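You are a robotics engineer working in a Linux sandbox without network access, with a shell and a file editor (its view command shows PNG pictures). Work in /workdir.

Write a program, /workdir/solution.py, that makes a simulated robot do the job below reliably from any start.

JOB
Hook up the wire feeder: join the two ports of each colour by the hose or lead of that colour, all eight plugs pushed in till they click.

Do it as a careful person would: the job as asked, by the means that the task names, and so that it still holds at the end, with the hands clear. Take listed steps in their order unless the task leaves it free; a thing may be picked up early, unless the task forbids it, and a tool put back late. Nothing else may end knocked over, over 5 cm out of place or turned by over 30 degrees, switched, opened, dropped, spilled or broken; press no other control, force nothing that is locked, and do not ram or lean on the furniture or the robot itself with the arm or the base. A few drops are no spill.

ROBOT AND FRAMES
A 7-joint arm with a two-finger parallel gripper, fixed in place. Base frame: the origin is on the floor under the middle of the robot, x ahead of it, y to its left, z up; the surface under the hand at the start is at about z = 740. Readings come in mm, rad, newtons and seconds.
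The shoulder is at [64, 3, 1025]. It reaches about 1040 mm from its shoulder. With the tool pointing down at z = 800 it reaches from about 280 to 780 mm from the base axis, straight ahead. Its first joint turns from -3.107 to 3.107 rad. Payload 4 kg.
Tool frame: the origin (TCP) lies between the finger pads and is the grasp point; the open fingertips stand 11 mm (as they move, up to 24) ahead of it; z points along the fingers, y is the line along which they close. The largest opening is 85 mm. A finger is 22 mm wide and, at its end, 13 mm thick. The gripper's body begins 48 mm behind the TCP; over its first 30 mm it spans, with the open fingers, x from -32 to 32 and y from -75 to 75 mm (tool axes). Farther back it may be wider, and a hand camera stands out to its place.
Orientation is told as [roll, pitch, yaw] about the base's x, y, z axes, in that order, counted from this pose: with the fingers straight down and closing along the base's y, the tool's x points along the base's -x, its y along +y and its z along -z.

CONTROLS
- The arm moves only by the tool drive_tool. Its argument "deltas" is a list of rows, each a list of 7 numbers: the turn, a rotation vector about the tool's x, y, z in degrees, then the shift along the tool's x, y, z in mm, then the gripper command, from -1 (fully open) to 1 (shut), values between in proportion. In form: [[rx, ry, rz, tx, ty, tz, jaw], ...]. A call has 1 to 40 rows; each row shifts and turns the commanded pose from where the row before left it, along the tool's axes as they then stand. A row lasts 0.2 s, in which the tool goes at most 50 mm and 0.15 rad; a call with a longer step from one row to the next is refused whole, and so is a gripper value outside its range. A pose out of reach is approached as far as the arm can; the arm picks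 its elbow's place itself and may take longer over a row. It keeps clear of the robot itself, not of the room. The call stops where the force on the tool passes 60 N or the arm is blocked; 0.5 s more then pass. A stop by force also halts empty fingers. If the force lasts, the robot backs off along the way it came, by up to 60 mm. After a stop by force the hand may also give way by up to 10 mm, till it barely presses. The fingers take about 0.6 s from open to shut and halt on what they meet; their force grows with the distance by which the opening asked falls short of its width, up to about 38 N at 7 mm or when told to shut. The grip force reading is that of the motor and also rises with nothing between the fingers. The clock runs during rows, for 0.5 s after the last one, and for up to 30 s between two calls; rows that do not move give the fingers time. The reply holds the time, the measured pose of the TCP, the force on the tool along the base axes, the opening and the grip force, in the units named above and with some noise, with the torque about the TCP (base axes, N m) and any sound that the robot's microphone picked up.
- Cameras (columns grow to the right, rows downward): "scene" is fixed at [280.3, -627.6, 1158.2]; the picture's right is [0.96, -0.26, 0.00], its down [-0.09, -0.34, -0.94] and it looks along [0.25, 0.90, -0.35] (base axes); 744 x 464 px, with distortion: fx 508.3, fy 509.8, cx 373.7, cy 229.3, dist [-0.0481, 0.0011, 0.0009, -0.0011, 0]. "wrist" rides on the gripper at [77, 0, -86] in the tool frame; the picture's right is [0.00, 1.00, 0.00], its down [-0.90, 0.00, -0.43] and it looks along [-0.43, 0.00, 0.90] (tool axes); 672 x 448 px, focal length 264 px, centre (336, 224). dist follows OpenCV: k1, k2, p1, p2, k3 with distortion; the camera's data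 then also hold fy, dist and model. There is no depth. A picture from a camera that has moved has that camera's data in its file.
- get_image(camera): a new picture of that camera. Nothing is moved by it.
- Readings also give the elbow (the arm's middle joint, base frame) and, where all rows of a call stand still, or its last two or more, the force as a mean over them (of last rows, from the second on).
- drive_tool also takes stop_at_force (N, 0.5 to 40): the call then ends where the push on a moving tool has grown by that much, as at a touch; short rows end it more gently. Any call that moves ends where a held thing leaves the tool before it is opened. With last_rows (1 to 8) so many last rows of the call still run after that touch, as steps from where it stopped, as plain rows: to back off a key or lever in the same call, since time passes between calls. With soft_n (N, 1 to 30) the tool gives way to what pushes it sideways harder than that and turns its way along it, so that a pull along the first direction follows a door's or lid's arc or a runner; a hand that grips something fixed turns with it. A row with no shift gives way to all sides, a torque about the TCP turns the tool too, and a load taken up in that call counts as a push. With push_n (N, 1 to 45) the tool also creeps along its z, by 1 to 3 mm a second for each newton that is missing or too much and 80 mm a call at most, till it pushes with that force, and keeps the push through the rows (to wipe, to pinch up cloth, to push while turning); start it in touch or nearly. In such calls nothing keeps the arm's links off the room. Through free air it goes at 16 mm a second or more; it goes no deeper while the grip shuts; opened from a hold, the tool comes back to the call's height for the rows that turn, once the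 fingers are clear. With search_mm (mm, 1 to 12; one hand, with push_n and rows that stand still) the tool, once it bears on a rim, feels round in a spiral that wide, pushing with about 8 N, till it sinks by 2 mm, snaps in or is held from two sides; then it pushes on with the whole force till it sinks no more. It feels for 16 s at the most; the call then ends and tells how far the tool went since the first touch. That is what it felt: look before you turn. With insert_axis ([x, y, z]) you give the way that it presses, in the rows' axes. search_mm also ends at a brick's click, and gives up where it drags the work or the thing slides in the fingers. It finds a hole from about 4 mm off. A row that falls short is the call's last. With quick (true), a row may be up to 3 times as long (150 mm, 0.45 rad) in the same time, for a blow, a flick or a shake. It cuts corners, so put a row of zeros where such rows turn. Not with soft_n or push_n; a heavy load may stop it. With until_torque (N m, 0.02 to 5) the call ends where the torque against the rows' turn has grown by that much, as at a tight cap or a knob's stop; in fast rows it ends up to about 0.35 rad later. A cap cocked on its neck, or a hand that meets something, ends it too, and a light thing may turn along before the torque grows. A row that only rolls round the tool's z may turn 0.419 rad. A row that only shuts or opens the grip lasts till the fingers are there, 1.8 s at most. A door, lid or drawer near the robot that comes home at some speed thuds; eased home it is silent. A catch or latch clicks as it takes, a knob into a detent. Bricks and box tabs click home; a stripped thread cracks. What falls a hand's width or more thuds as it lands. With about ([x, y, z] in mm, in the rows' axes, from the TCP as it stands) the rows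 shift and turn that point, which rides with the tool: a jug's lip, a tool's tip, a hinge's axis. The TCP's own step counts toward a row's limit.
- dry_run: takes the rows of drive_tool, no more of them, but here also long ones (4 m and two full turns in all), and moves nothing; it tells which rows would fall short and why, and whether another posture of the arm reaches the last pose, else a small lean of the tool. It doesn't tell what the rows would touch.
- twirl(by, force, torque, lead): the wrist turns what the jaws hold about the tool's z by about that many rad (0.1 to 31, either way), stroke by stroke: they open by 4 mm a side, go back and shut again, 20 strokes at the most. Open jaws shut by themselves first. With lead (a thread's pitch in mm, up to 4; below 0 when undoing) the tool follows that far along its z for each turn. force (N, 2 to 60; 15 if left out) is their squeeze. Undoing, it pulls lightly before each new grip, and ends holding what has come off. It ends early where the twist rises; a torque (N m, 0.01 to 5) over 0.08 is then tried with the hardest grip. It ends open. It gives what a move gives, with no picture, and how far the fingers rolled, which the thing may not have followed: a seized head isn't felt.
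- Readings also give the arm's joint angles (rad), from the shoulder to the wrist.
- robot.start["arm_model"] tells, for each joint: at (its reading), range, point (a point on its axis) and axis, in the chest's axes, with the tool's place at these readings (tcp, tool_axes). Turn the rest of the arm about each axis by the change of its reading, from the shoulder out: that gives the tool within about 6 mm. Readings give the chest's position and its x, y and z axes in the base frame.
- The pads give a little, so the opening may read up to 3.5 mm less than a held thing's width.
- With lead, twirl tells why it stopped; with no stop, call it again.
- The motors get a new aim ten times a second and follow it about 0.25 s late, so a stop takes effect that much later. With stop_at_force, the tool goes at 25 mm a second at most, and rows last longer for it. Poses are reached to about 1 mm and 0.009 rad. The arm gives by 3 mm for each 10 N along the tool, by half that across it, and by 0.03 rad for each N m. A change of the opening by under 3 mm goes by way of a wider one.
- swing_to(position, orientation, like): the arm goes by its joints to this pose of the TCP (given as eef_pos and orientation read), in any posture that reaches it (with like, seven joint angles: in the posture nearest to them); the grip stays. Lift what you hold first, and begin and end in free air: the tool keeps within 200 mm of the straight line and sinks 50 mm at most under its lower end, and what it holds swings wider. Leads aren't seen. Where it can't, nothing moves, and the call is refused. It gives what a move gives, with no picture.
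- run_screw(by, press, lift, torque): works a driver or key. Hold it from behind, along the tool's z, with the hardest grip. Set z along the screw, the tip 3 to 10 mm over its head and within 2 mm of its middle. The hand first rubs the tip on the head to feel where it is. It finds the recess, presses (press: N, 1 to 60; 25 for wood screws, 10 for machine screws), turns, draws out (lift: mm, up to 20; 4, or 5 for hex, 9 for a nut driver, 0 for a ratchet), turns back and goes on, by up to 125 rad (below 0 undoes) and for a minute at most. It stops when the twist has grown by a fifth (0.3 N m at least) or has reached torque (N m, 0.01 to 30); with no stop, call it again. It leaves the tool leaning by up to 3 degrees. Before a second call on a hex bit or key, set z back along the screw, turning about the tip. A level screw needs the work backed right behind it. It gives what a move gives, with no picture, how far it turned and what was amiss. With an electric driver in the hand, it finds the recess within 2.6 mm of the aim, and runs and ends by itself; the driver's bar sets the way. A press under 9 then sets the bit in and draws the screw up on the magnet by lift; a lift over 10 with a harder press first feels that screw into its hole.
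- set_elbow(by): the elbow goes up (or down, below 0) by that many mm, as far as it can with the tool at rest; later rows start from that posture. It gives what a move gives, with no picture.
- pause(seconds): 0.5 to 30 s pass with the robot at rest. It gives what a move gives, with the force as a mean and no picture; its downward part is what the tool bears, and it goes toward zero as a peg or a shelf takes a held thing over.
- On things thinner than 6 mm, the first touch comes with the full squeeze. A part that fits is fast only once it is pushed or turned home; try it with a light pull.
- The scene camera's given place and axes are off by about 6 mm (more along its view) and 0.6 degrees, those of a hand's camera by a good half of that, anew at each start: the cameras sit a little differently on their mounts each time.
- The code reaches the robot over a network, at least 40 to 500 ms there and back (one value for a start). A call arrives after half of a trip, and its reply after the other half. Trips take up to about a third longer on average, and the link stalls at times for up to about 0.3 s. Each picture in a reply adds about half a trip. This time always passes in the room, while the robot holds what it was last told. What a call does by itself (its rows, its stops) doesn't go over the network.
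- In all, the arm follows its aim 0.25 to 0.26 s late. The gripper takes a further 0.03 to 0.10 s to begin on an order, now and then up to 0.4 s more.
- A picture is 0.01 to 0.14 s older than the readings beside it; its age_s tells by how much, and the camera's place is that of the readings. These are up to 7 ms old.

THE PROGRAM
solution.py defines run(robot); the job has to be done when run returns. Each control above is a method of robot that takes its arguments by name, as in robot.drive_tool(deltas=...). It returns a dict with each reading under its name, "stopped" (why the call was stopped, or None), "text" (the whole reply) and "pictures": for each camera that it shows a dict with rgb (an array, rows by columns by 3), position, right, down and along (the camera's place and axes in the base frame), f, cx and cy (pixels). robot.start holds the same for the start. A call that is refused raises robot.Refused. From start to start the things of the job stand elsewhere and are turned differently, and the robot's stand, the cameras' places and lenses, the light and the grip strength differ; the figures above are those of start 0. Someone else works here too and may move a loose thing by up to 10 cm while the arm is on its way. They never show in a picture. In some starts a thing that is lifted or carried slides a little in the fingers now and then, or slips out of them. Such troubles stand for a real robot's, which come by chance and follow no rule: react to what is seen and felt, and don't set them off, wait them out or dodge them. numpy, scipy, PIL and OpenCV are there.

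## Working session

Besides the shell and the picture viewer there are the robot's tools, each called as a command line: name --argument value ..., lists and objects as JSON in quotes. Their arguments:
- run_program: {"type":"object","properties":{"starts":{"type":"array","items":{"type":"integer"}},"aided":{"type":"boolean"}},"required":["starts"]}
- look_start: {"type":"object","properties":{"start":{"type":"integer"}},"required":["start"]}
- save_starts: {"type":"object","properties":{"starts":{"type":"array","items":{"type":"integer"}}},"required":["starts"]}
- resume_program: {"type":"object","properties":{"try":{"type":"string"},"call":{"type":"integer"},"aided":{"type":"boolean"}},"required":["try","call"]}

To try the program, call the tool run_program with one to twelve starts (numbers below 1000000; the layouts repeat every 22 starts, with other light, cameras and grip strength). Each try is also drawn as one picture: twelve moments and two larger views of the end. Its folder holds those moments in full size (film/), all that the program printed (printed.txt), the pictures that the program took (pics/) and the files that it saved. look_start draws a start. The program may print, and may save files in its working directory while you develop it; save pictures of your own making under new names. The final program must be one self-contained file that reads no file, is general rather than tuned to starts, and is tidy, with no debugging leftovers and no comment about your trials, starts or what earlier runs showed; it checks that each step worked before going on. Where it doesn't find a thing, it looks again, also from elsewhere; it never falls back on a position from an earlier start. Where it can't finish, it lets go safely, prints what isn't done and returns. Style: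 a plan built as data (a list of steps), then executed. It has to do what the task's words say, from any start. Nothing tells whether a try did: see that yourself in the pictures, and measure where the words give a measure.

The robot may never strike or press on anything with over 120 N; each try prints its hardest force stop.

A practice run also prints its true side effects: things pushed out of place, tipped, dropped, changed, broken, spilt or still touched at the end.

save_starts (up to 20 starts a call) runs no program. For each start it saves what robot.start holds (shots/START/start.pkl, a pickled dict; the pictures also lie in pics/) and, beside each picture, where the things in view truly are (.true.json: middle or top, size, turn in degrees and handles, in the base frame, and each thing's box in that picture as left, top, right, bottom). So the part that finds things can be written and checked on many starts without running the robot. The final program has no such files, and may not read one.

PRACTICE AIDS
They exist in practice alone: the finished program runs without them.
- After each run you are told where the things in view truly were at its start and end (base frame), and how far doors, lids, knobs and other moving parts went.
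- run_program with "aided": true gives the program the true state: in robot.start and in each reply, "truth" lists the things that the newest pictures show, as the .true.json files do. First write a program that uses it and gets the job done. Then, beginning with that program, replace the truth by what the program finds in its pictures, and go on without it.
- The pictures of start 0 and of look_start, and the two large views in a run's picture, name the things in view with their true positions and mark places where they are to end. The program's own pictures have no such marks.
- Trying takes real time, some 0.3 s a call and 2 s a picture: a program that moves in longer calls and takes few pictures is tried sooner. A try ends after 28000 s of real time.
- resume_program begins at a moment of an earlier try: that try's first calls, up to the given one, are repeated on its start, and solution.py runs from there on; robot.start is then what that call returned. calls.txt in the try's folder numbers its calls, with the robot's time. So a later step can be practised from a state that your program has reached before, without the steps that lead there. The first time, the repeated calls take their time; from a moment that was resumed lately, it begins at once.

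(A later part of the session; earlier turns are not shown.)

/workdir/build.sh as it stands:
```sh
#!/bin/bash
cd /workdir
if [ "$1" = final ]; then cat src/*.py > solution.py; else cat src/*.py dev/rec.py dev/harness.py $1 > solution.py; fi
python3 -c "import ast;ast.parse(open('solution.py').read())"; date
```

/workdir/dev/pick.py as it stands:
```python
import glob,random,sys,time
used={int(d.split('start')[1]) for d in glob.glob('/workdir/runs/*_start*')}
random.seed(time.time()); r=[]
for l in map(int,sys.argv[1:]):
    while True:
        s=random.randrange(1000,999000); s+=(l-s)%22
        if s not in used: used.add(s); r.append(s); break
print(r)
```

View /workdir/v/m.png

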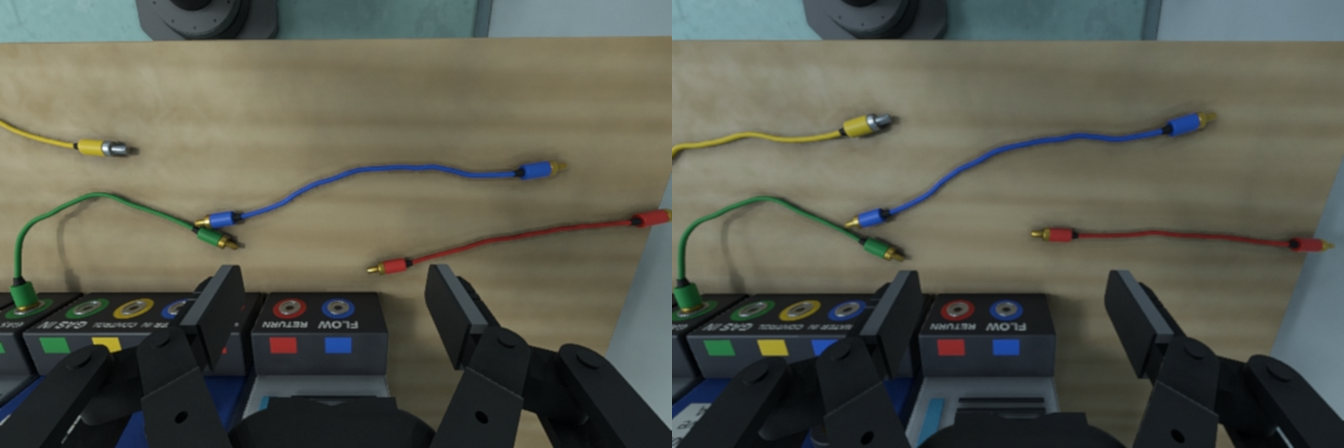

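```bash
cd /workdir && ./build.sh final && cp solution.py dev/final_052.py && diff dev/final_047.py solution.py; awk 'length>120' solution.py | wc -l; python3 -m pyflakes solution.py 2>&1 | head -3; grep -n -E 'open\(|truth|pickle|imwrite' solution.py; python3 dev/pick.py 0 1 2 3 4 5 6 7 8 9 10 11; python3 dev/pick.py 12 13 14 15 16 17 18 19 20 21
```

```text
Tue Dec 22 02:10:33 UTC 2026
786a787,788
> # Within these distances of the bench's edge a loose lead is in great, and in some, danger of being swept off.
> EDGE_ZONES = (40.0, 60.0)
876c878
<     def ranking(self):
---
>     def ranking(self, colours):
879c881
<         Otherwise the inner leads come first, and those that lie nearer to the panel.
---
>         Otherwise the inner leads come first, then those near the bench's edge, then those nearer to the panel.
881c883
<         order, within = [], self.panel.ports_within
---
>         within = self.panel.ports_within
884c886
<             return any(port.colour not in order for port in within(colour))
---
>             return any(port.colour in colours for port in within(colour))
887,888c889,891
<             sweeps = any(other not in order and not waits(other) for other in self.swept_by(colour))
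<             return waits(colour), sweeps, len(within(colour)), self.depth_of(colour)
---
>             sweeps = any(other in colours and not waits(other) for other in self.swept_by(colour))
>             zone = np.digitize(self.chart.inland[self.chart.layers[colour]].min(initial=np.inf), EDGE_ZONES)
>             return waits(colour), sweeps, len(within(colour)), zone, self.depth_of(colour)
890,892c893
<         for _ in COLOURS:
<             order.append(min((colour for colour in COLOURS if colour not in order), key=rank))
<         return order
---
>         return sorted(colours, key=rank)
1150,1151c1151,1152
<         self.panel = self.planner = self.held = self.order = None
<         self.views, self.tried = [], []
---
>         self.panel = self.planner = self.held = None
>         self.order, self.views, self.tried = list(COLOURS), [], []
1547,1549d1547
<     def rank_leads(self):
<         self.order = self.survey().ranking()
< 
1562,1563c1560,1566
<     def connect(self, colour):
<         """Sees to it that both plugs of a lead are in their ports."""
---
>     def rank_leads(self, turn):
>         """Orders the leads that have not had their turn yet, by how they lie now."""
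>         self.order[turn:] = self.survey().ranking(self.order[turn:])
> 
>     def connect(self, turn):
>         """Sees to it that both plugs of the lead whose turn it is are in their ports."""
>         colour = self.order[turn]
1568c1571
<             move = self.survey().catch_up(self.order[:self.order.index(colour)]) or self.planner.next_move(colour)
---
>             move = self.survey().catch_up(self.order[:turn]) or self.planner.next_move(colour)
1599c1602,1605
< OPENING = [Step(Job.turn_wrist_over), Step(Job.find_ports), Step(Job.rank_leads)]
---
> OPENING = [Step(Job.turn_wrist_over), Step(Job.find_ports), Step(Job.survey)]
> ROUND = [*(Step(Job.clear_of_panel, (colour,), 2) for colour in COLOURS),
>          *(Step(action, (turn,), 6) for turn in range(len(COLOURS)) for action in (Job.rank_leads, Job.connect)),
>          Step(Job.inspect)]
1603,1608d1608
< def plan(order):
<     return ([Step(Job.clear_of_panel, (colour,), 2) for colour in order]
<             + [Step(Job.connect, (colour,), 6) for colour in order]
<             + [Step(Job.inspect)])
< 
< 
1639c1639
<         left = left_to_do(job, execute(job, plan(job.order)))
---
>         left = left_to_do(job, execute(job, ROUND))
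0
python3.13: No module named pyflakes
[77132, 69015, 291788, 400733, 954144, 803797, 743716, 317489, 276460, 588773, 957384, 562265]
[997426, 494991, 759322, 37327, 361982, 622661, 478408, 891679, 832456, 289299]
```

run_program --starts '[77132,69015,291788,400733,954144,803797,743716,317489,276460,588773,957384,562265]'

```text
start 77132: the program ran to its end; ended at 636 s after 296 calls; force stops 0; side effects: none; picture: runs/052_start77132/film.png
truly, at the start (base frame, mm): red water hose middle [627.0, 300.0, 744.0]; red hose plug middle [643.0, 461.0, 749.0], turned -1.0 degrees; red hose plug middle [585.0, 143.0, 749.0], turned 160.0 degrees; blue water hose middle [542.0, 497.0, 744.0]; blue hose plug middle [587.0, 685.0, 749.0], turned -8.0 degrees; blue hose plug middle [533.0, 304.0, 749.0], turned 177.0 degrees; green gas hose middle [515.0, 43.0, 744.0]; green hose plug middle [483.0, 203.0, 749.0], turned 13.0 degrees; green hose plug middle [556.0, -114.0, 749.0], turned -167.0 degrees; yellow control lead middle [442.0, 25.0, 744.0]; yellow plug middle [413.0, 216.0, 749.0], turned 13.0 degrees; yellow plug middle [503.0, -158.0, 749.0], turned -167.0 degrees
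truly, at the end (base frame, mm): red water hose middle [547.0, 324.0, 769.0]; red hose plug middle [638.0, 365.0, 780.0], turned -90.0 degrees; red hose plug middle [638.0, 287.0, 780.0], turned -89.0 degrees; blue water hose middle [541.0, 327.0, 765.0]; blue hose plug middle [638.0, 425.0, 780.0], turned -90.0 degrees; blue hose plug middle [637.0, 229.0, 780.0], turned -90.0 degrees; green gas hose middle [547.0, 80.0, 768.0]; green hose plug middle [637.0, 113.0, 780.0], turned -90.0 degrees; green hose plug middle [638.0, 40.0, 780.0], turned -90.0 degrees; yellow control lead middle [542.0, 65.0, 770.0]; yellow plug middle [637.0, 170.0, 780.0], turned -89.0 degrees; yellow plug middle [637.0, -40.0, 780.0], turned -90.0 degrees
All eight plugs are in.

start 69015: the program ran to its end; ended at 561 s after 287 calls; force stops 0; side effects: none; picture: runs/052_start69015/film.png
truly, at the start (base frame, mm): red water hose middle [508.0, 311.0, 744.0]; red hose plug middle [546.0, 469.0, 749.0], turned -12.0 degrees; red hose plug middle [481.0, 151.0, 749.0], turned 168.0 degrees; blue water hose middle [389.0, 362.0, 744.0]; blue hose plug middle [398.0, 555.0, 749.0], turned 2.0 degrees; blue hose plug middle [413.0, 171.0, 749.0], turned -178.0 degrees; green gas hose middle [593.0, -37.0, 746.0]; green hose plug middle [552.0, 121.0, 749.0], turned 19.0 degrees; green hose plug middle [640.0, -193.0, 749.0], turned -167.0 degrees; yellow control lead middle [590.0, -95.0, 744.0]; yellow plug middle [625.0, 94.0, 749.0], turned -5.0 degrees; yellow plug middle [592.0, -287.0, 749.0], turned 176.0 degrees
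truly, at the end (base frame, mm): red water hose middle [547.0, 325.0, 773.0]; red hose plug middle [638.0, 365.0, 780.0], turned -90.0 degrees; red hose plug middle [638.0, 287.0, 780.0], turned -90.0 degrees; blue water hose middle [540.0, 329.0, 770.0]; blue hose plug middle [638.0, 425.0, 780.0], turned -90.0 degrees; blue hose plug middle [637.0, 229.0, 780.0], turned -91.0 degrees; green gas hose middle [546.0, 78.0, 773.0]; green hose plug middle [638.0, 113.0, 780.0], turned -90.0 degrees; green hose plug middle [637.0, 40.0, 780.0], turned -90.0 degrees; yellow control lead middle [543.0, 65.0, 766.0]; yellow plug middle [637.0, 170.0, 780.0], turned -89.0 degrees; yellow plug middle [637.0, -40.0, 780.0], turned -91.0 degrees
All eight plugs are in.

start 291788: the program ran to its end; ended at 752 s after 386 calls; force stops 0; side effects: none; picture: runs/052_start291788/film.png
truly, at the start (base frame, mm): red water hose middle [593.0, 437.0, 744.0]; red hose plug middle [576.0, 598.0, 749.0], turned 8.0 degrees; red hose plug middle [620.0, 276.0, 749.0], turned -172.0 degrees; blue water hose middle [502.0, 466.0, 744.0]; blue hose plug middle [489.0, 659.0, 749.0], turned 9.0 degrees; blue hose plug middle [547.0, 278.0, 749.0], turned -171.0 degrees; green gas hose middle [628.0, -33.0, 744.0]; green hose plug middle [625.0, 129.0, 749.0], turned 2.0 degrees; green hose plug middle [639.0, -196.0, 749.0], turned -178.0 degrees; yellow control lead middle [430.0, -36.0, 744.0]; yellow plug middle [461.0, 155.0, 749.0], turned -5.0 degrees; yellow plug middle [430.0, -229.0, 749.0], turned 175.0 degrees
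truly, at the end (base frame, mm): red water hose middle [547.0, 326.0, 770.0]; red hose plug middle [637.0, 365.0, 780.0], turned -91.0 degrees; red hose plug middle [637.0, 287.0, 779.0], turned -90.0 degrees; blue water hose middle [541.0, 327.0, 766.0]; blue hose plug middle [638.0, 425.0, 780.0], turned -90.0 degrees; blue hose plug middle [638.0, 229.0, 780.0], turned -90.0 degrees; green gas hose middle [547.0, 78.0, 767.0]; green hose plug middle [637.0, 113.0, 780.0], turned -90.0 degrees; green hose plug middle [637.0, 40.0, 780.0], turned -90.0 degrees; yellow control lead middle [542.0, 65.0, 770.0]; yellow plug middle [637.0, 170.0, 780.0], turned -89.0 degrees; yellow plug middle [637.0, -40.0, 780.0], turned -90.0 degrees
connect: something is under the fingers beside the blue plug
All eight plugs are in.

start 400733: the program ran to its end; ended at 688 s after 355 calls; force stops 0; side effects: none; picture: runs/052_start400733/film.png
truly, at the start (base frame, mm): red water hose middle [599.0, 323.0, 744.0]; red hose plug middle [590.0, 485.0, 749.0], turned 5.0 degrees; red hose plug middle [618.0, 161.0, 749.0], turned -175.0 degrees; blue water hose middle [479.0, 398.0, 744.0]; blue hose plug middle [538.0, 582.0, 749.0], turned -13.0 degrees; blue hose plug middle [451.0, 207.0, 749.0], turned 167.0 degrees; green gas hose middle [601.0, -30.0, 744.0]; green hose plug middle [571.0, 130.0, 749.0], turned 12.0 degrees; green hose plug middle [639.0, -188.0, 749.0], turned -168.0 degrees; yellow control lead middle [486.0, -82.0, 744.0]; yellow plug middle [509.0, 110.0, 749.0], turned -2.0 degrees; yellow plug middle [495.0, -275.0, 749.0], turned 178.0 degrees
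truly, at the end (base frame, mm): red water hose middle [547.0, 326.0, 771.0]; red hose plug middle [638.0, 365.0, 780.0], turned -90.0 degrees; red hose plug middle [638.0, 287.0, 780.0], turned -90.0 degrees; blue water hose middle [541.0, 327.0, 767.0]; blue hose plug middle [638.0, 425.0, 780.0], turned -90.0 degrees; blue hose plug middle [637.0, 229.0, 780.0], turned -91.0 degrees; green gas hose middle [546.0, 80.0, 771.0]; green hose plug middle [637.0, 113.0, 780.0], turned -91.0 degrees; green hose plug middle [637.0, 40.0, 780.0], turned -90.0 degrees; yellow control lead middle [543.0, 66.0, 766.0]; yellow plug middle [637.0, 170.0, 780.0], turned -89.0 degrees; yellow plug middle [637.0, -40.0, 780.0], turned -91.0 degrees
connect: the fingers do not hold the yellow plug by its barrel
All eight plugs are in.

start 954144: the program ran to its end; ended at 578 s after 283 calls; force stops 0; side effects: none; picture: runs/052_start954144/film.png
truly, at the start (base frame, mm): red water hose middle [553.0, 362.0, 744.0]; red hose plug middle [540.0, 524.0, 749.0], turned 6.0 degrees; red hose plug middle [576.0, 201.0, 749.0], turned -174.0 degrees; blue water hose middle [473.0, 448.0, 744.0]; blue hose plug middle [465.0, 641.0, 749.0], turned 7.0 degrees; blue hose plug middle [513.0, 259.0, 749.0], turned -173.0 degrees; green gas hose middle [498.0, 108.0, 744.0]; green hose plug middle [454.0, 265.0, 749.0], turned 17.0 degrees; green hose plug middle [550.0, -46.0, 749.0], turned -163.0 degrees; yellow control lead middle [498.0, -62.0, 744.0]; yellow plug middle [469.0, 129.0, 749.0], turned 14.0 degrees; yellow plug middle [559.0, -246.0, 749.0], turned -167.0 degrees
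truly, at the end (base frame, mm): red water hose middle [547.0, 326.0, 772.0]; red hose plug middle [638.0, 365.0, 780.0], turned -90.0 degrees; red hose plug middle [638.0, 287.0, 780.0], turned -90.0 degrees; blue water hose middle [541.0, 325.0, 768.0]; blue hose plug middle [638.0, 425.0, 780.0], turned -90.0 degrees; blue hose plug middle [638.0, 229.0, 780.0], turned -90.0 degrees; green gas hose middle [547.0, 79.0, 768.0]; green hose plug middle [637.0, 113.0, 780.0], turned -90.0 degrees; green hose plug middle [637.0, 40.0, 780.0], turned -90.0 degrees; yellow control lead middle [542.0, 65.0, 771.0]; yellow plug middle [637.0, 170.0, 780.0], turned -89.0 degrees; yellow plug middle [637.0, -40.0, 780.0], turned -90.0 degrees
All eight plugs are in.

start 803797: the program ran to its end; ended at 557 s after 278 calls; force stops 0; side effects: none; picture: runs/052_start803797/film.png
truly, at the start (base frame, mm): red water hose middle [579.0, 393.0, 744.0]; red hose plug middle [597.0, 554.0, 749.0], turned -4.0 degrees; red hose plug middle [571.0, 230.0, 749.0], turned 176.0 degrees; blue water hose middle [424.0, 337.0, 744.0]; blue hose plug middle [478.0, 522.0, 749.0], turned -11.0 degrees; blue hose plug middle [402.0, 145.0, 749.0], turned 169.0 degrees; green gas hose middle [600.0, -13.0, 744.0]; green hose plug middle [583.0, 149.0, 749.0], turned 8.0 degrees; green hose plug middle [626.0, -173.0, 749.0], turned -172.0 degrees; yellow control lead middle [449.0, 35.0, 744.0]; yellow plug middle [514.0, 217.0, 749.0], turned -15.0 degrees; yellow plug middle [416.0, -155.0, 749.0], turned 165.0 degrees
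truly, at the end (base frame, mm): red water hose middle [547.0, 325.0, 772.0]; red hose plug middle [637.0, 365.0, 780.0], turned -90.0 degrees; red hose plug middle [637.0, 287.0, 780.0], turned -90.0 degrees; blue water hose middle [541.0, 326.0, 766.0]; blue hose plug middle [637.0, 425.0, 780.0], turned -90.0 degrees; blue hose plug middle [637.0, 229.0, 780.0], turned -90.0 degrees; green gas hose middle [547.0, 79.0, 768.0]; green hose plug middle [637.0, 113.0, 780.0], turned -90.0 degrees; green hose plug middle [637.0, 40.0, 780.0], turned -90.0 degrees; yellow control lead middle [542.0, 65.0, 771.0]; yellow plug middle [637.0, 171.0, 780.0], turned -89.0 degrees; yellow plug middle [637.0, -40.0, 780.0], turned -91.0 degrees
All eight plugs are in.

start 743716: the program ran to its end; ended at 754 s after 329 calls; force stops 0; side effects: none; picture: runs/052_start743716/film.png
truly, at the start (base frame, mm): red water hose middle [362.0, 264.0, 744.0]; red hose plug middle [299.0, 414.0, 749.0], turned 24.0 degrees; red hose plug middle [433.0, 118.0, 749.0], turned -156.0 degrees; blue water hose middle [212.0, 324.0, 744.0]; blue hose plug middle [89.0, 473.0, 749.0], turned 45.0 degrees; blue hose plug middle [359.0, 198.0, 749.0], turned -136.0 degrees; green gas hose middle [709.0, 124.0, 744.0]; green hose plug middle [578.0, 221.0, 749.0], turned 55.0 degrees; green hose plug middle [844.0, 35.0, 749.0], turned -125.0 degrees; yellow control lead middle [614.0, 172.0, 746.0]; yellow plug middle [451.0, 278.0, 749.0], turned 62.0 degrees; yellow plug middle [792.0, 99.0, 749.0], turned -118.0 degrees
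truly, at the end (base frame, mm): red water hose middle [369.0, 334.0, 772.0]; red hose plug middle [405.0, 426.0, 780.0], turned -45.0 degrees; red hose plug middle [460.0, 371.0, 780.0], turned -44.0 degrees; blue water hose middle [363.0, 331.0, 768.0]; blue hose plug middle [362.0, 468.0, 780.0], turned -45.0 degrees; blue hose plug middle [500.0, 330.0, 780.0], turned -46.0 degrees; green gas hose middle [543.0, 159.0, 769.0]; green hose plug middle [583.0, 248.0, 780.0], turned -46.0 degrees; green hose plug middle [635.0, 196.0, 780.0], turned -45.0 degrees; yellow control lead middle [555.0, 145.0, 769.0]; yellow plug middle [542.0, 288.0, 780.0], turned -44.0 degrees; yellow plug middle [690.0, 140.0, 780.0], turned -47.0 degrees
All eight plugs are in.

start 317489: the program ran to its end; ended at 635 s after 315 calls; force stops 0; side effects: none; picture: runs/052_start317489/film.png
truly, at the start (base frame, mm): red water hose middle [572.0, 444.0, 744.0]; red hose plug middle [617.0, 600.0, 749.0], turned -14.0 degrees; red hose plug middle [536.0, 285.0, 749.0], turned 166.0 degrees; blue water hose middle [404.0, 374.0, 744.0]; blue hose plug middle [436.0, 565.0, 749.0], turned -5.0 degrees; blue hose plug middle [405.0, 181.0, 749.0], turned 175.0 degrees; green gas hose middle [537.0, -53.0, 744.0]; green hose plug middle [564.0, 107.0, 749.0], turned -8.0 degrees; green hose plug middle [519.0, -215.0, 749.0], turned 172.0 degrees; yellow control lead middle [430.0, -37.0, 744.0]; yellow plug middle [485.0, 148.0, 749.0], turned -12.0 degrees; yellow plug middle [406.0, -229.0, 749.0], turned 168.0 degrees
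truly, at the end (base frame, mm): red water hose middle [497.0, 324.0, 771.0]; red hose plug middle [588.0, 365.0, 780.0], turned -90.0 degrees; red hose plug middle [588.0, 287.0, 780.0], turned -90.0 degrees; blue water hose middle [491.0, 328.0, 766.0]; blue hose plug middle [588.0, 425.0, 780.0], turned -90.0 degrees; blue hose plug middle [587.0, 229.0, 780.0], turned -91.0 degrees; green gas hose middle [497.0, 78.0, 768.0]; green hose plug middle [588.0, 113.0, 780.0], turned -90.0 degrees; green hose plug middle [587.0, 40.0, 780.0], turned -90.0 degrees; yellow control lead middle [492.0, 65.0, 771.0]; yellow plug middle [587.0, 170.0, 780.0], turned -89.0 degrees; yellow plug middle [587.0, -40.0, 780.0], turned -90.0 degrees
All eight plugs are in.

start 276460: the program ran to its end; ended at 709 s after 302 calls; force stops 0; side effects: none; picture: runs/052_start276460/film.png
truly, at the start (base frame, mm): red water hose middle [614.0, 376.0, 744.0]; red hose plug middle [664.0, 531.0, 749.0], turned -16.0 degrees; red hose plug middle [573.0, 219.0, 749.0], turned 164.0 degrees; blue water hose middle [401.0, 331.0, 744.0]; blue hose plug middle [426.0, 523.0, 749.0], turned -2.0 degrees; blue hose plug middle [410.0, 138.0, 749.0], turned 178.0 degrees; green gas hose middle [486.0, 4.0, 744.0]; green hose plug middle [491.0, 166.0, 749.0], turned 0.0 degrees; green hose plug middle [491.0, -159.0, 749.0], turned 180.0 degrees; yellow control lead middle [620.0, -15.0, 744.0]; yellow plug middle [623.0, 178.0, 749.0], turned 4.0 degrees; yellow plug middle [649.0, -206.0, 749.0], turned -176.0 degrees
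truly, at the end (base frame, mm): red water hose middle [547.0, 325.0, 772.0]; red hose plug middle [638.0, 365.0, 780.0], turned -90.0 degrees; red hose plug middle [638.0, 287.0, 780.0], turned -90.0 degrees; blue water hose middle [541.0, 327.0, 768.0]; blue hose plug middle [638.0, 425.0, 780.0], turned -90.0 degrees; blue hose plug middle [637.0, 229.0, 780.0], turned -91.0 degrees; green gas hose middle [547.0, 79.0, 769.0]; green hose plug middle [637.0, 113.0, 780.0], turned -91.0 degrees; green hose plug middle [637.0, 40.0, 780.0], turned -90.0 degrees; yellow control lead middle [542.0, 66.0, 772.0]; yellow plug middle [638.0, 171.0, 780.0], turned -90.0 degrees; yellow plug middle [637.0, -40.0, 780.0], turned -91.0 degrees
All eight plugs are in.

start 588773: the program ran to its end; ended at 794 s after 370 calls; force stops 0; side effects: none; picture: runs/052_start588773/film.png
truly, at the start (base frame, mm): red water hose middle [577.0, 449.0, 744.0]; red hose plug middle [574.0, 612.0, 749.0], turned 3.0 degrees; red hose plug middle [589.0, 287.0, 749.0], turned -177.0 degrees; blue water hose middle [474.0, 436.0, 744.0]; blue hose plug middle [435.0, 625.0, 749.0], turned 17.0 degrees; blue hose plug middle [544.0, 256.0, 749.0], turned -164.0 degrees; green gas hose middle [620.0, -65.0, 744.0]; green hose plug middle [608.0, 97.0, 749.0], turned 6.0 degrees; green hose plug middle [641.0, -226.0, 749.0], turned -174.0 degrees; yellow control lead middle [472.0, 80.0, 744.0]; yellow plug middle [436.0, 270.0, 749.0], turned 16.0 degrees; yellow plug middle [539.0, -101.0, 749.0], turned -164.0 degrees
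truly, at the end (base frame, mm): red water hose middle [547.0, 326.0, 771.0]; red hose plug middle [638.0, 365.0, 780.0], turned -90.0 degrees; red hose plug middle [637.0, 287.0, 779.0], turned -90.0 degrees; blue water hose middle [541.0, 326.0, 765.0]; blue hose plug middle [638.0, 425.0, 780.0], turned -90.0 degrees; blue hose plug middle [638.0, 229.0, 780.0], turned -90.0 degrees; green gas hose middle [547.0, 74.0, 767.0]; green hose plug middle [638.0, 113.0, 780.0], turned -90.0 degrees; green hose plug middle [637.0, 39.0, 780.0], turned -89.0 degrees; yellow control lead middle [542.0, 65.0, 770.0]; yellow plug middle [637.0, 170.0, 780.0], turned -89.0 degrees; yellow plug middle [637.0, -40.0, 780.0], turned -90.0 degrees
connect: the hand or the lead has snagged
connect: something is under the fingers beside the blue plug
All eight plugs are in.

start 957384: the program ran to its end; ended at 752 s after 366 calls; force stops 0; side effects: none; picture: runs/052_start957384/film.png
truly, at the start (base frame, mm): red water hose middle [348.0, 394.0, 744.0]; red hose plug middle [245.0, 519.0, 749.0], turned 41.0 degrees; red hose plug middle [460.0, 276.0, 749.0], turned -139.0 degrees; blue water hose middle [283.0, 297.0, 744.0]; blue hose plug middle [165.0, 450.0, 749.0], turned 43.0 degrees; blue hose plug middle [426.0, 167.0, 749.0], turned -137.0 degrees; green gas hose middle [652.0, 115.0, 744.0]; green hose plug middle [539.0, 232.0, 749.0], turned 45.0 degrees; green hose plug middle [770.0, 3.0, 749.0], turned -135.0 degrees; yellow control lead middle [518.0, 46.0, 744.0]; yellow plug middle [367.0, 167.0, 749.0], turned 56.0 degrees; yellow plug middle [686.0, -49.0, 749.0], turned -124.0 degrees
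truly, at the end (base frame, mm): red water hose middle [370.0, 333.0, 771.0]; red hose plug middle [405.0, 426.0, 780.0], turned -45.0 degrees; red hose plug middle [460.0, 370.0, 780.0], turned -44.0 degrees; blue water hose middle [363.0, 331.0, 767.0]; blue hose plug middle [362.0, 468.0, 780.0], turned -45.0 degrees; blue hose plug middle [501.0, 330.0, 780.0], turned -46.0 degrees; green gas hose middle [543.0, 160.0, 768.0]; green hose plug middle [583.0, 248.0, 780.0], turned -45.0 degrees; green hose plug middle [635.0, 196.0, 780.0], turned -45.0 degrees; yellow control lead middle [549.0, 147.0, 771.0]; yellow plug middle [542.0, 289.0, 780.0], turned -44.0 degrees; yellow plug middle [691.0, 140.0, 780.0], turned -45.0 degrees
All eight plugs are in.

start 562265: the program ran to its end; ended at 675 s after 320 calls; force stops 0; side effects: none; picture: runs/052_start562265/film.png
truly, at the start (base frame, mm): red water hose middle [641.0, 456.0, 744.0]; red hose plug middle [688.0, 611.0, 749.0], turned -15.0 degrees; red hose plug middle [603.0, 298.0, 749.0], turned 165.0 degrees; blue water hose middle [432.0, 347.0, 744.0]; blue hose plug middle [499.0, 529.0, 749.0], turned -15.0 degrees; blue hose plug middle [396.0, 158.0, 749.0], turned 165.0 degrees; green gas hose middle [602.0, 2.0, 744.0]; green hose plug middle [581.0, 163.0, 749.0], turned 9.0 degrees; green hose plug middle [632.0, -158.0, 749.0], turned -171.0 degrees; yellow control lead middle [467.0, 78.0, 744.0]; yellow plug middle [465.0, 271.0, 749.0], turned 6.0 degrees; yellow plug middle [502.0, -112.0, 749.0], turned -175.0 degrees
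truly, at the end (base frame, mm): red water hose middle [547.0, 324.0, 771.0]; red hose plug middle [638.0, 365.0, 780.0], turned -90.0 degrees; red hose plug middle [638.0, 287.0, 780.0], turned -90.0 degrees; blue water hose middle [541.0, 327.0, 766.0]; blue hose plug middle [638.0, 425.0, 780.0], turned -90.0 degrees; blue hose plug middle [637.0, 229.0, 780.0], turned -91.0 degrees; green gas hose middle [547.0, 78.0, 768.0]; green hose plug middle [638.0, 113.0, 780.0], turned -90.0 degrees; green hose plug middle [638.0, 40.0, 780.0], turned -90.0 degrees; yellow control lead middle [542.0, 65.0, 771.0]; yellow plug middle [637.0, 170.0, 780.0], turned -89.0 degrees; yellow plug middle [637.0, -40.0, 780.0], turned -90.0 degrees
All eight plugs are in.
```

run_program --starts '[997426,494991,759322,37327,361982,622661,478408,891679,832456,289299]'

```text
start 997426: the program ran to its end; ended at 834 s after 394 calls; force stops 0; side effects: none; picture: runs/053_start997426/film.png
truly, at the start (base frame, mm): red water hose middle [584.0, 327.0, 744.0]; red hose plug middle [564.0, 489.0, 749.0], turned 9.0 degrees; red hose plug middle [614.0, 167.0, 749.0], turned -171.0 degrees; blue water hose middle [637.0, 523.0, 744.0]; blue hose plug middle [684.0, 711.0, 749.0], turned -9.0 degrees; blue hose plug middle [622.0, 331.0, 749.0], turned 171.0 degrees; green gas hose middle [453.0, 92.0, 744.0]; green hose plug middle [488.0, 251.0, 749.0], turned -11.0 degrees; green hose plug middle [426.0, -68.0, 749.0], turned 169.0 degrees; yellow control lead middle [538.0, -92.0, 744.0]; yellow plug middle [539.0, 101.0, 749.0], turned 5.0 degrees; yellow plug middle [570.0, -283.0, 749.0], turned -175.0 degrees
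truly, at the end (base frame, mm): red water hose middle [547.0, 320.0, 771.0]; red hose plug middle [637.0, 365.0, 780.0], turned -90.0 degrees; red hose plug middle [637.0, 287.0, 780.0], turned -89.0 degrees; blue water hose middle [541.0, 326.0, 764.0]; blue hose plug middle [637.0, 425.0, 780.0], turned -90.0 degrees; blue hose plug middle [637.0, 229.0, 779.0], turned -91.0 degrees; green gas hose middle [546.0, 79.0, 771.0]; green hose plug middle [637.0, 113.0, 780.0], turned -90.0 degrees; green hose plug middle [637.0, 40.0, 780.0], turned -90.0 degrees; yellow control lead middle [543.0, 66.0, 765.0]; yellow plug middle [637.0, 171.0, 780.0], turned -90.0 degrees; yellow plug middle [637.0, -40.0, 780.0], turned -91.0 degrees
clear_of_panel: the fingers have no room behind the lead
connect: the red plug does not lie as it was charted
All eight plugs are in.

start 494991: the program ran to its end; ended at 601 s after 316 calls; force stops 0; side effects: none; picture: runs/053_start494991/film.png
truly, at the start (base frame, mm): red water hose middle [581.0, 456.0, 744.0]; red hose plug middle [568.0, 618.0, 749.0], turned 6.0 degrees; red hose plug middle [603.0, 294.0, 749.0], turned -174.0 degrees; blue water hose middle [488.0, 470.0, 744.0]; blue hose plug middle [503.0, 662.0, 749.0], turned 0.0 degrees; blue hose plug middle [506.0, 277.0, 749.0], turned -180.0 degrees; green gas hose middle [563.0, 3.0, 744.0]; green hose plug middle [570.0, 165.0, 749.0], turned -1.0 degrees; green hose plug middle [565.0, -159.0, 749.0], turned 179.0 degrees; yellow control lead middle [493.0, -68.0, 744.0]; yellow plug middle [452.0, 121.0, 749.0], turned 17.0 degrees; yellow plug middle [564.0, -247.0, 749.0], turned -163.0 degrees
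truly, at the end (base frame, mm): red water hose middle [547.0, 325.0, 770.0]; red hose plug middle [638.0, 365.0, 780.0], turned -90.0 degrees; red hose plug middle [637.0, 287.0, 779.0], turned -90.0 degrees; blue water hose middle [541.0, 327.0, 766.0]; blue hose plug middle [638.0, 425.0, 780.0], turned -90.0 degrees; blue hose plug middle [638.0, 229.0, 780.0], turned -90.0 degrees; green gas hose middle [547.0, 79.0, 768.0]; green hose plug middle [637.0, 113.0, 780.0], turned -91.0 degrees; green hose plug middle [637.0, 40.0, 780.0], turned -90.0 degrees; yellow control lead middle [542.0, 65.0, 771.0]; yellow plug middle [637.0, 170.0, 780.0], turned -89.0 degrees; yellow plug middle [637.0, -40.0, 780.0], turned -90.0 degrees
connect: something is under the fingers beside the blue plug
All eight plugs are in.

start 759322: the program ran to its end; ended at 653 s after 325 calls; force stops 0; side effects: none; picture: runs/053_start759322/film.png
truly, at the start (base frame, mm): red water hose middle [586.0, 373.0, 744.0]; red hose plug middle [611.0, 534.0, 749.0], turned -7.0 degrees; red hose plug middle [570.0, 211.0, 749.0], turned 173.0 degrees; blue water hose middle [474.0, 468.0, 744.0]; blue hose plug middle [502.0, 659.0, 749.0], turned -4.0 degrees; blue hose plug middle [478.0, 275.0, 749.0], turned 176.0 degrees; green gas hose middle [527.0, 0.0, 744.0]; green hose plug middle [470.0, 153.0, 749.0], turned 22.0 degrees; green hose plug middle [592.0, -149.0, 749.0], turned -158.0 degrees; yellow control lead middle [601.0, -63.0, 744.0]; yellow plug middle [626.0, 128.0, 749.0], turned -3.0 degrees; yellow plug middle [607.0, -257.0, 749.0], turned 177.0 degrees
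truly, at the end (base frame, mm): red water hose middle [547.0, 324.0, 771.0]; red hose plug middle [638.0, 365.0, 780.0], turned -90.0 degrees; red hose plug middle [637.0, 286.0, 780.0], turned -90.0 degrees; blue water hose middle [541.0, 327.0, 767.0]; blue hose plug middle [638.0, 425.0, 780.0], turned -90.0 degrees; blue hose plug middle [637.0, 229.0, 780.0], turned -91.0 degrees; green gas hose middle [546.0, 79.0, 770.0]; green hose plug middle [637.0, 113.0, 780.0], turned -91.0 degrees; green hose plug middle [637.0, 40.0, 780.0], turned -90.0 degrees; yellow control lead middle [542.0, 70.0, 766.0]; yellow plug middle [638.0, 171.0, 780.0], turned -90.0 degrees; yellow plug middle [637.0, -40.0, 780.0], turned -92.0 degrees
All eight plugs are in.

start 37327: the program ran to its end; ended at 803 s after 388 calls; force stops 0; side effects: none; picture: runs/053_start37327/film.png
truly, at the start (base frame, mm): red water hose middle [602.0, 356.0, 744.0]; red hose plug middle [596.0, 518.0, 749.0], turned 4.0 degrees; red hose plug middle [618.0, 194.0, 749.0], turned -176.0 degrees; blue water hose middle [457.0, 348.0, 744.0]; blue hose plug middle [476.0, 541.0, 749.0], turned -1.0 degrees; blue hose plug middle [471.0, 156.0, 749.0], turned 179.0 degrees; green gas hose middle [597.0, -48.0, 744.0]; green hose plug middle [619.0, 113.0, 749.0], turned -6.0 degrees; green hose plug middle [583.0, -210.0, 749.0], turned 174.0 degrees; yellow control lead middle [514.0, 24.0, 744.0]; yellow plug middle [549.0, 214.0, 749.0], turned -5.0 degrees; yellow plug middle [512.0, -169.0, 749.0], turned 174.0 degrees
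truly, at the end (base frame, mm): red water hose middle [547.0, 328.0, 771.0]; red hose plug middle [637.0, 365.0, 780.0], turned -91.0 degrees; red hose plug middle [638.0, 287.0, 780.0], turned -90.0 degrees; blue water hose middle [541.0, 327.0, 767.0]; blue hose plug middle [638.0, 425.0, 780.0], turned -90.0 degrees; blue hose plug middle [637.0, 229.0, 780.0], turned -91.0 degrees; green gas hose middle [547.0, 78.0, 767.0]; green hose plug middle [637.0, 113.0, 780.0], turned -90.0 degrees; green hose plug middle [637.0, 40.0, 780.0], turned -90.0 degrees; yellow control lead middle [543.0, 65.0, 770.0]; yellow plug middle [638.0, 171.0, 780.0], turned -90.0 degrees; yellow plug middle [637.0, -40.0, 780.0], turned -90.0 degrees
All eight plugs are in.

start 361982: the program ran to its end; ended at 657 s after 295 calls; force stops 0; side effects: none; picture: runs/053_start361982/film.png
truly, at the start (base frame, mm): red water hose middle [347.0, 406.0, 744.0]; red hose plug middle [227.0, 516.0, 749.0], turned 49.0 degrees; red hose plug middle [473.0, 303.0, 749.0], turned -131.0 degrees; blue water hose middle [251.0, 271.0, 744.0]; blue hose plug middle [100.0, 391.0, 749.0], turned 57.0 degrees; blue hose plug middle [421.0, 179.0, 749.0], turned -124.0 degrees; green gas hose middle [643.0, 120.0, 744.0]; green hose plug middle [522.0, 230.0, 749.0], turned 49.0 degrees; green hose plug middle [768.0, 18.0, 749.0], turned -131.0 degrees; yellow control lead middle [446.0, 40.0, 744.0]; yellow plug middle [334.0, 197.0, 749.0], turned 40.0 degrees; yellow plug middle [583.0, -97.0, 749.0], turned -140.0 degrees
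truly, at the end (base frame, mm): red water hose middle [368.0, 334.0, 772.0]; red hose plug middle [405.0, 426.0, 780.0], turned -45.0 degrees; red hose plug middle [460.0, 371.0, 780.0], turned -45.0 degrees; blue water hose middle [363.0, 331.0, 767.0]; blue hose plug middle [362.0, 468.0, 780.0], turned -45.0 degrees; blue hose plug middle [500.0, 330.0, 780.0], turned -46.0 degrees; green gas hose middle [543.0, 160.0, 768.0]; green hose plug middle [583.0, 248.0, 780.0], turned -46.0 degrees; green hose plug middle [635.0, 196.0, 780.0], turned -45.0 degrees; yellow control lead middle [549.0, 147.0, 771.0]; yellow plug middle [542.0, 289.0, 780.0], turned -44.0 degrees; yellow plug middle [691.0, 140.0, 780.0], turned -45.0 degrees
All eight plugs are in.

start 622661: the program ran to its end; ended at 856 s after 348 calls; force stops 0; side effects: none; picture: runs/053_start622661/film.png
truly, at the start (base frame, mm): red water hose middle [342.0, 478.0, 744.0]; red hose plug middle [237.0, 602.0, 749.0], turned 42.0 degrees; red hose plug middle [453.0, 359.0, 749.0], turned -138.0 degrees; blue water hose middle [286.0, 417.0, 744.0]; blue hose plug middle [180.0, 578.0, 749.0], turned 38.0 degrees; blue hose plug middle [418.0, 275.0, 749.0], turned -142.0 degrees; green gas hose middle [511.0, 127.0, 744.0]; green hose plug middle [378.0, 219.0, 749.0], turned 57.0 degrees; green hose plug middle [650.0, 42.0, 749.0], turned -123.0 degrees; yellow control lead middle [673.0, 64.0, 744.0]; yellow plug middle [517.0, 178.0, 749.0], turned 59.0 degrees; yellow plug middle [846.0, -22.0, 749.0], turned -121.0 degrees
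truly, at the end (base frame, mm): red water hose middle [369.0, 334.0, 771.0]; red hose plug middle [405.0, 426.0, 780.0], turned -45.0 degrees; red hose plug middle [460.0, 371.0, 780.0], turned -45.0 degrees; blue water hose middle [363.0, 331.0, 766.0]; blue hose plug middle [362.0, 468.0, 780.0], turned -45.0 degrees; blue hose plug middle [500.0, 330.0, 780.0], turned -46.0 degrees; green gas hose middle [543.0, 160.0, 768.0]; green hose plug middle [583.0, 248.0, 780.0], turned -45.0 degrees; green hose plug middle [635.0, 196.0, 780.0], turned -45.0 degrees; yellow control lead middle [549.0, 147.0, 771.0]; yellow plug middle [542.0, 289.0, 780.0], turned -45.0 degrees; yellow plug middle [691.0, 140.0, 780.0], turned -46.0 degrees
connect: the green plug does not lie as it was charted
connect: the green plug does not lie as it was charted
All eight plugs are in.

start 478408: the program ran to its end; ended at 1172 s after 612 calls; force stops 0; side effects: hu blue lead a on the floor; hu blue lead b on the floor; picture: runs/053_start478408/film.png
truly, at the start (base frame, mm): red water hose middle [627.0, 449.0, 744.0]; red hose plug middle [666.0, 607.0, 749.0], turned -12.0 degrees; red hose plug middle [597.0, 290.0, 749.0], turned 168.0 degrees; blue water hose middle [511.0, 471.0, 744.0]; blue hose plug middle [521.0, 664.0, 749.0], turned 2.0 degrees; blue hose plug middle [533.0, 279.0, 749.0], turned -178.0 degrees; green gas hose middle [575.0, -6.0, 744.0]; green hose plug middle [571.0, 157.0, 749.0], turned 3.0 degrees; green hose plug middle [588.0, -168.0, 749.0], turned -177.0 degrees; yellow control lead middle [444.0, -7.0, 744.0]; yellow plug middle [502.0, 177.0, 749.0], turned -13.0 degrees; yellow plug middle [418.0,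 -198.0, 749.0], turned 167.0 degrees
truly, at the end (base frame, mm): red water hose middle [547.0, 325.0, 770.0]; red hose plug middle [637.0, 365.0, 780.0], turned -91.0 degrees; red hose plug middle [637.0, 287.0, 779.0], turned -90.0 degrees; blue water hose middle [218.0, 531.0, 8.0]; blue hose plug middle [46.0, 467.0, 9.0], turned -64.0 degrees; green gas hose middle [547.0, 78.0, 767.0]; green hose plug middle [638.0, 113.0, 780.0], turned -90.0 degrees; green hose plug middle [637.0, 40.0, 780.0], turned -90.0 degrees; yellow control lead middle [542.0, 65.0, 770.0]; yellow plug middle [638.0, 171.0, 780.0], turned -90.0 degrees; yellow plug middle [637.0, -40.0, 780.0], turned -90.0 degrees
connect: something is under the fingers beside the blue plug
connect: the fingers do not hold the blue plug by its barrel
connect: there is no place to take hold of the blue lead
connect: there is no place to take hold of the blue lead
connect: there is no place to take hold of the blue lead
connect: there is no place to take hold of the blue lead
connect: there is no place to take hold of the blue lead
connect: there is no place to take hold of the blue lead
connect: there is no place to take hold of the blue lead
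connect: there is no place to take hold of the blue lead
connect: there is no place to take hold of the blue lead
connect: there is no place to take hold of the blue lead
connect: there is no place to take hold of the blue lead
connect: there is no place to take hold of the blue lead
connect: there is no place to take hold of the blue lead
connect: there is no place to take hold of the blue lead
connect: there is no place to take hold of the blue lead
connect: there is no place to take hold of the blue lead
Not done: a blue port has no plug; a blue port has no plug.

start 891679: the program ran to its end; ended at 899 s after 379 calls; force stops 0; side effects: none; picture: runs/053_start891679/film.png
truly, at the start (base frame, mm): red water hose middle [334.0, 397.0, 744.0]; red hose plug middle [219.0, 513.0, 749.0], turned 46.0 degrees; red hose plug middle [455.0, 289.0, 749.0], turned -134.0 degrees; blue water hose middle [395.0, 101.0, 744.0]; blue hose plug middle [289.0, 264.0, 749.0], turned 42.0 degrees; blue hose plug middle [512.0, -55.0, 749.0], turned -150.0 degrees; green gas hose middle [451.0, 126.0, 744.0]; green hose plug middle [357.0, 257.0, 749.0], turned 35.0 degrees; green hose plug middle [561.0, 6.0, 749.0], turned -138.0 degrees; yellow control lead middle [633.0, 75.0, 744.0]; yellow plug middle [504.0, 219.0, 749.0], turned 46.0 degrees; yellow plug middle [783.0, -46.0, 749.0], turned -134.0 degrees
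truly, at the end (base frame, mm): red water hose middle [369.0, 333.0, 771.0]; red hose plug middle [405.0, 426.0, 780.0], turned -45.0 degrees; red hose plug middle [460.0, 370.0, 780.0], turned -44.0 degrees; blue water hose middle [363.0, 331.0, 767.0]; blue hose plug middle [362.0, 468.0, 780.0], turned -45.0 degrees; blue hose plug middle [501.0, 330.0, 780.0], turned -46.0 degrees; green gas hose middle [548.0, 155.0, 781.0]; green hose plug middle [583.0, 248.0, 780.0], turned 135.0 degrees; green hose plug middle [635.0, 196.0, 780.0], turned 135.0 degrees; yellow control lead middle [550.0, 147.0, 766.0]; yellow plug middle [542.0, 289.0, 780.0], turned -44.0 degrees; yellow plug middle [691.0, 140.0, 780.0], turned -45.0 degrees
connect: the green plug does not sit well in the fingers
All eight plugs are in.

start 832456: the program ran to its end; ended at 551 s after 246 calls; force stops 0; side effects: none; picture: runs/053_start832456/film.png
truly, at the start (base frame, mm): red water hose middle [436.0, 331.0, 744.0]; red hose plug middle [474.0, 489.0, 749.0], turned -12.0 degrees; red hose plug middle [407.0, 171.0, 749.0], turned 168.0 degrees; blue water hose middle [543.0, 443.0, 744.0]; blue hose plug middle [584.0, 632.0, 749.0], turned -7.0 degrees; blue hose plug middle [534.0, 250.0, 749.0], turned 173.0 degrees; green gas hose middle [464.0, 111.0, 744.0]; green hose plug middle [439.0, 271.0, 749.0], turned 11.0 degrees; green hose plug middle [499.0, -48.0, 749.0], turned -169.0 degrees; yellow control lead middle [521.0, 54.0, 744.0]; yellow plug middle [487.0, 244.0, 749.0], turned 15.0 degrees; yellow plug middle [587.0, -128.0, 749.0], turned -165.0 degrees
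truly, at the end (base frame, mm): red water hose middle [497.0, 375.0, 771.0]; red hose plug middle [588.0, 415.0, 780.0], turned -90.0 degrees; red hose plug middle [588.0, 336.0, 780.0], turned -89.0 degrees; blue water hose middle [491.0, 377.0, 766.0]; blue hose plug middle [588.0, 475.0, 780.0], turned -90.0 degrees; blue hose plug middle [587.0, 279.0, 780.0], turned -90.0 degrees; green gas hose middle [497.0, 128.0, 768.0]; green hose plug middle [587.0, 163.0, 780.0], turned -90.0 degrees; green hose plug middle [587.0, 90.0, 780.0], turned -90.0 degrees; yellow control lead middle [492.0, 116.0, 771.0]; yellow plug middle [588.0, 221.0, 780.0], turned -90.0 degrees; yellow plug middle [587.0, 10.0, 780.0], turned -91.0 degrees
All eight plugs are in.

start 289299: the program ran to its end; ended at 1120 s after 578 calls; force stops 0; side effects: none; picture: runs/053_start289299/film.png
truly, at the start (base frame, mm): red water hose middle [358.0, 461.0, 744.0]; red hose plug middle [278.0, 602.0, 749.0], turned 31.0 degrees; red hose plug middle [446.0, 324.0, 749.0], turned -149.0 degrees; blue water hose middle [273.0, 317.0, 744.0]; blue hose plug middle [146.0, 462.0, 749.0], turned 46.0 degrees; blue hose plug middle [423.0, 195.0, 749.0], turned -134.0 degrees; green gas hose middle [633.0, 147.0, 744.0]; green hose plug middle [506.0, 249.0, 749.0], turned 53.0 degrees; green hose plug middle [765.0, 52.0, 749.0], turned -127.0 degrees; yellow control lead middle [566.0, 2.0, 744.0]; yellow plug middle [411.0, 118.0, 749.0], turned 58.0 degrees; yellow plug middle [737.0, -86.0, 749.0], turned -122.0 degrees
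truly, at the end (base frame, mm): red water hose middle [368.0, 335.0, 771.0]; red hose plug middle [405.0, 426.0, 780.0], turned -45.0 degrees; red hose plug middle [460.0, 371.0, 780.0], turned -45.0 degrees; blue water hose middle [363.0, 331.0, 767.0]; blue hose plug middle [362.0, 468.0, 780.0], turned -45.0 degrees; blue hose plug middle [500.0, 330.0, 780.0], turned -46.0 degrees; green gas hose middle [542.0, 160.0, 768.0]; green hose plug middle [583.0, 248.0, 780.0], turned -45.0 degrees; green hose plug middle [635.0, 196.0, 780.0], turned -45.0 degrees; yellow control lead middle [549.0, 147.0, 771.0]; yellow plug middle [542.0, 289.0, 780.0], turned -44.0 degrees; yellow plug middle [691.0, 140.0, 780.0], turned -46.0 degrees
connect: the hand or the lead has snagged
connect: the red plug does not lie as it was charted
connect: the red lead does not come to lie where its plug can be gripped
All eight plugs are in.
```

```bash
cd /workdir && ls runs/053_start478408 && ls runs/053_start478408/film && cat runs/053_start478408/printed.txt | head -60 && wc -l runs/053_start478408/calls.txt && ls runs/053_start478408/pics | wc -l && cmp solution.py dev/final_052.py && echo same && wc -l src/*.py
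```

```text
calls.txt
film
film.png
pics
printed.txt
solution.py
00_0s.png
01_52s.png
02_91s.png
03_131s.png
04_191s.png
05_265s.png
06_380s.png
07_534s.png
08_741s.png
09_869s.png
10_1019s.png
11_1172s.png
connect: something is under the fingers beside the blue plug
connect: the fingers do not hold the blue plug by its barrel
connect: there is no place to take hold of the blue lead
connect: there is no place to take hold of the blue lead
connect: there is no place to take hold of the blue lead
connect: there is no place to take hold of the blue lead
connect: there is no place to take hold of the blue lead
connect: there is no place to take hold of the blue lead
connect: there is no place to take hold of the blue lead
connect: there is no place to take hold of the blue lead
connect: there is no place to take hold of the blue lead
connect: there is no place to take hold of the blue lead
connect: there is no place to take hold of the blue lead
connect: there is no place to take hold of the blue lead
connect: there is no place to take hold of the blue lead
connect: there is no place to take hold of the blue lead
connect: there is no place to take hold of the blue lead
connect: there is no place to take hold of the blue lead
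Not done: a blue port has no plug; a blue port has no plug.
612 runs/053_start478408/calls.txt
448
same
   67 src/00_head.py
  193 src/10_arm.py
   83 src/20_view.py
  152 src/30_panel.py
   99 src/40_plug.py
  181 src/50_chart.py
  339 src/55_planner.py
  482 src/60_job.py
   47 src/70_plan.py
 1643 total
```

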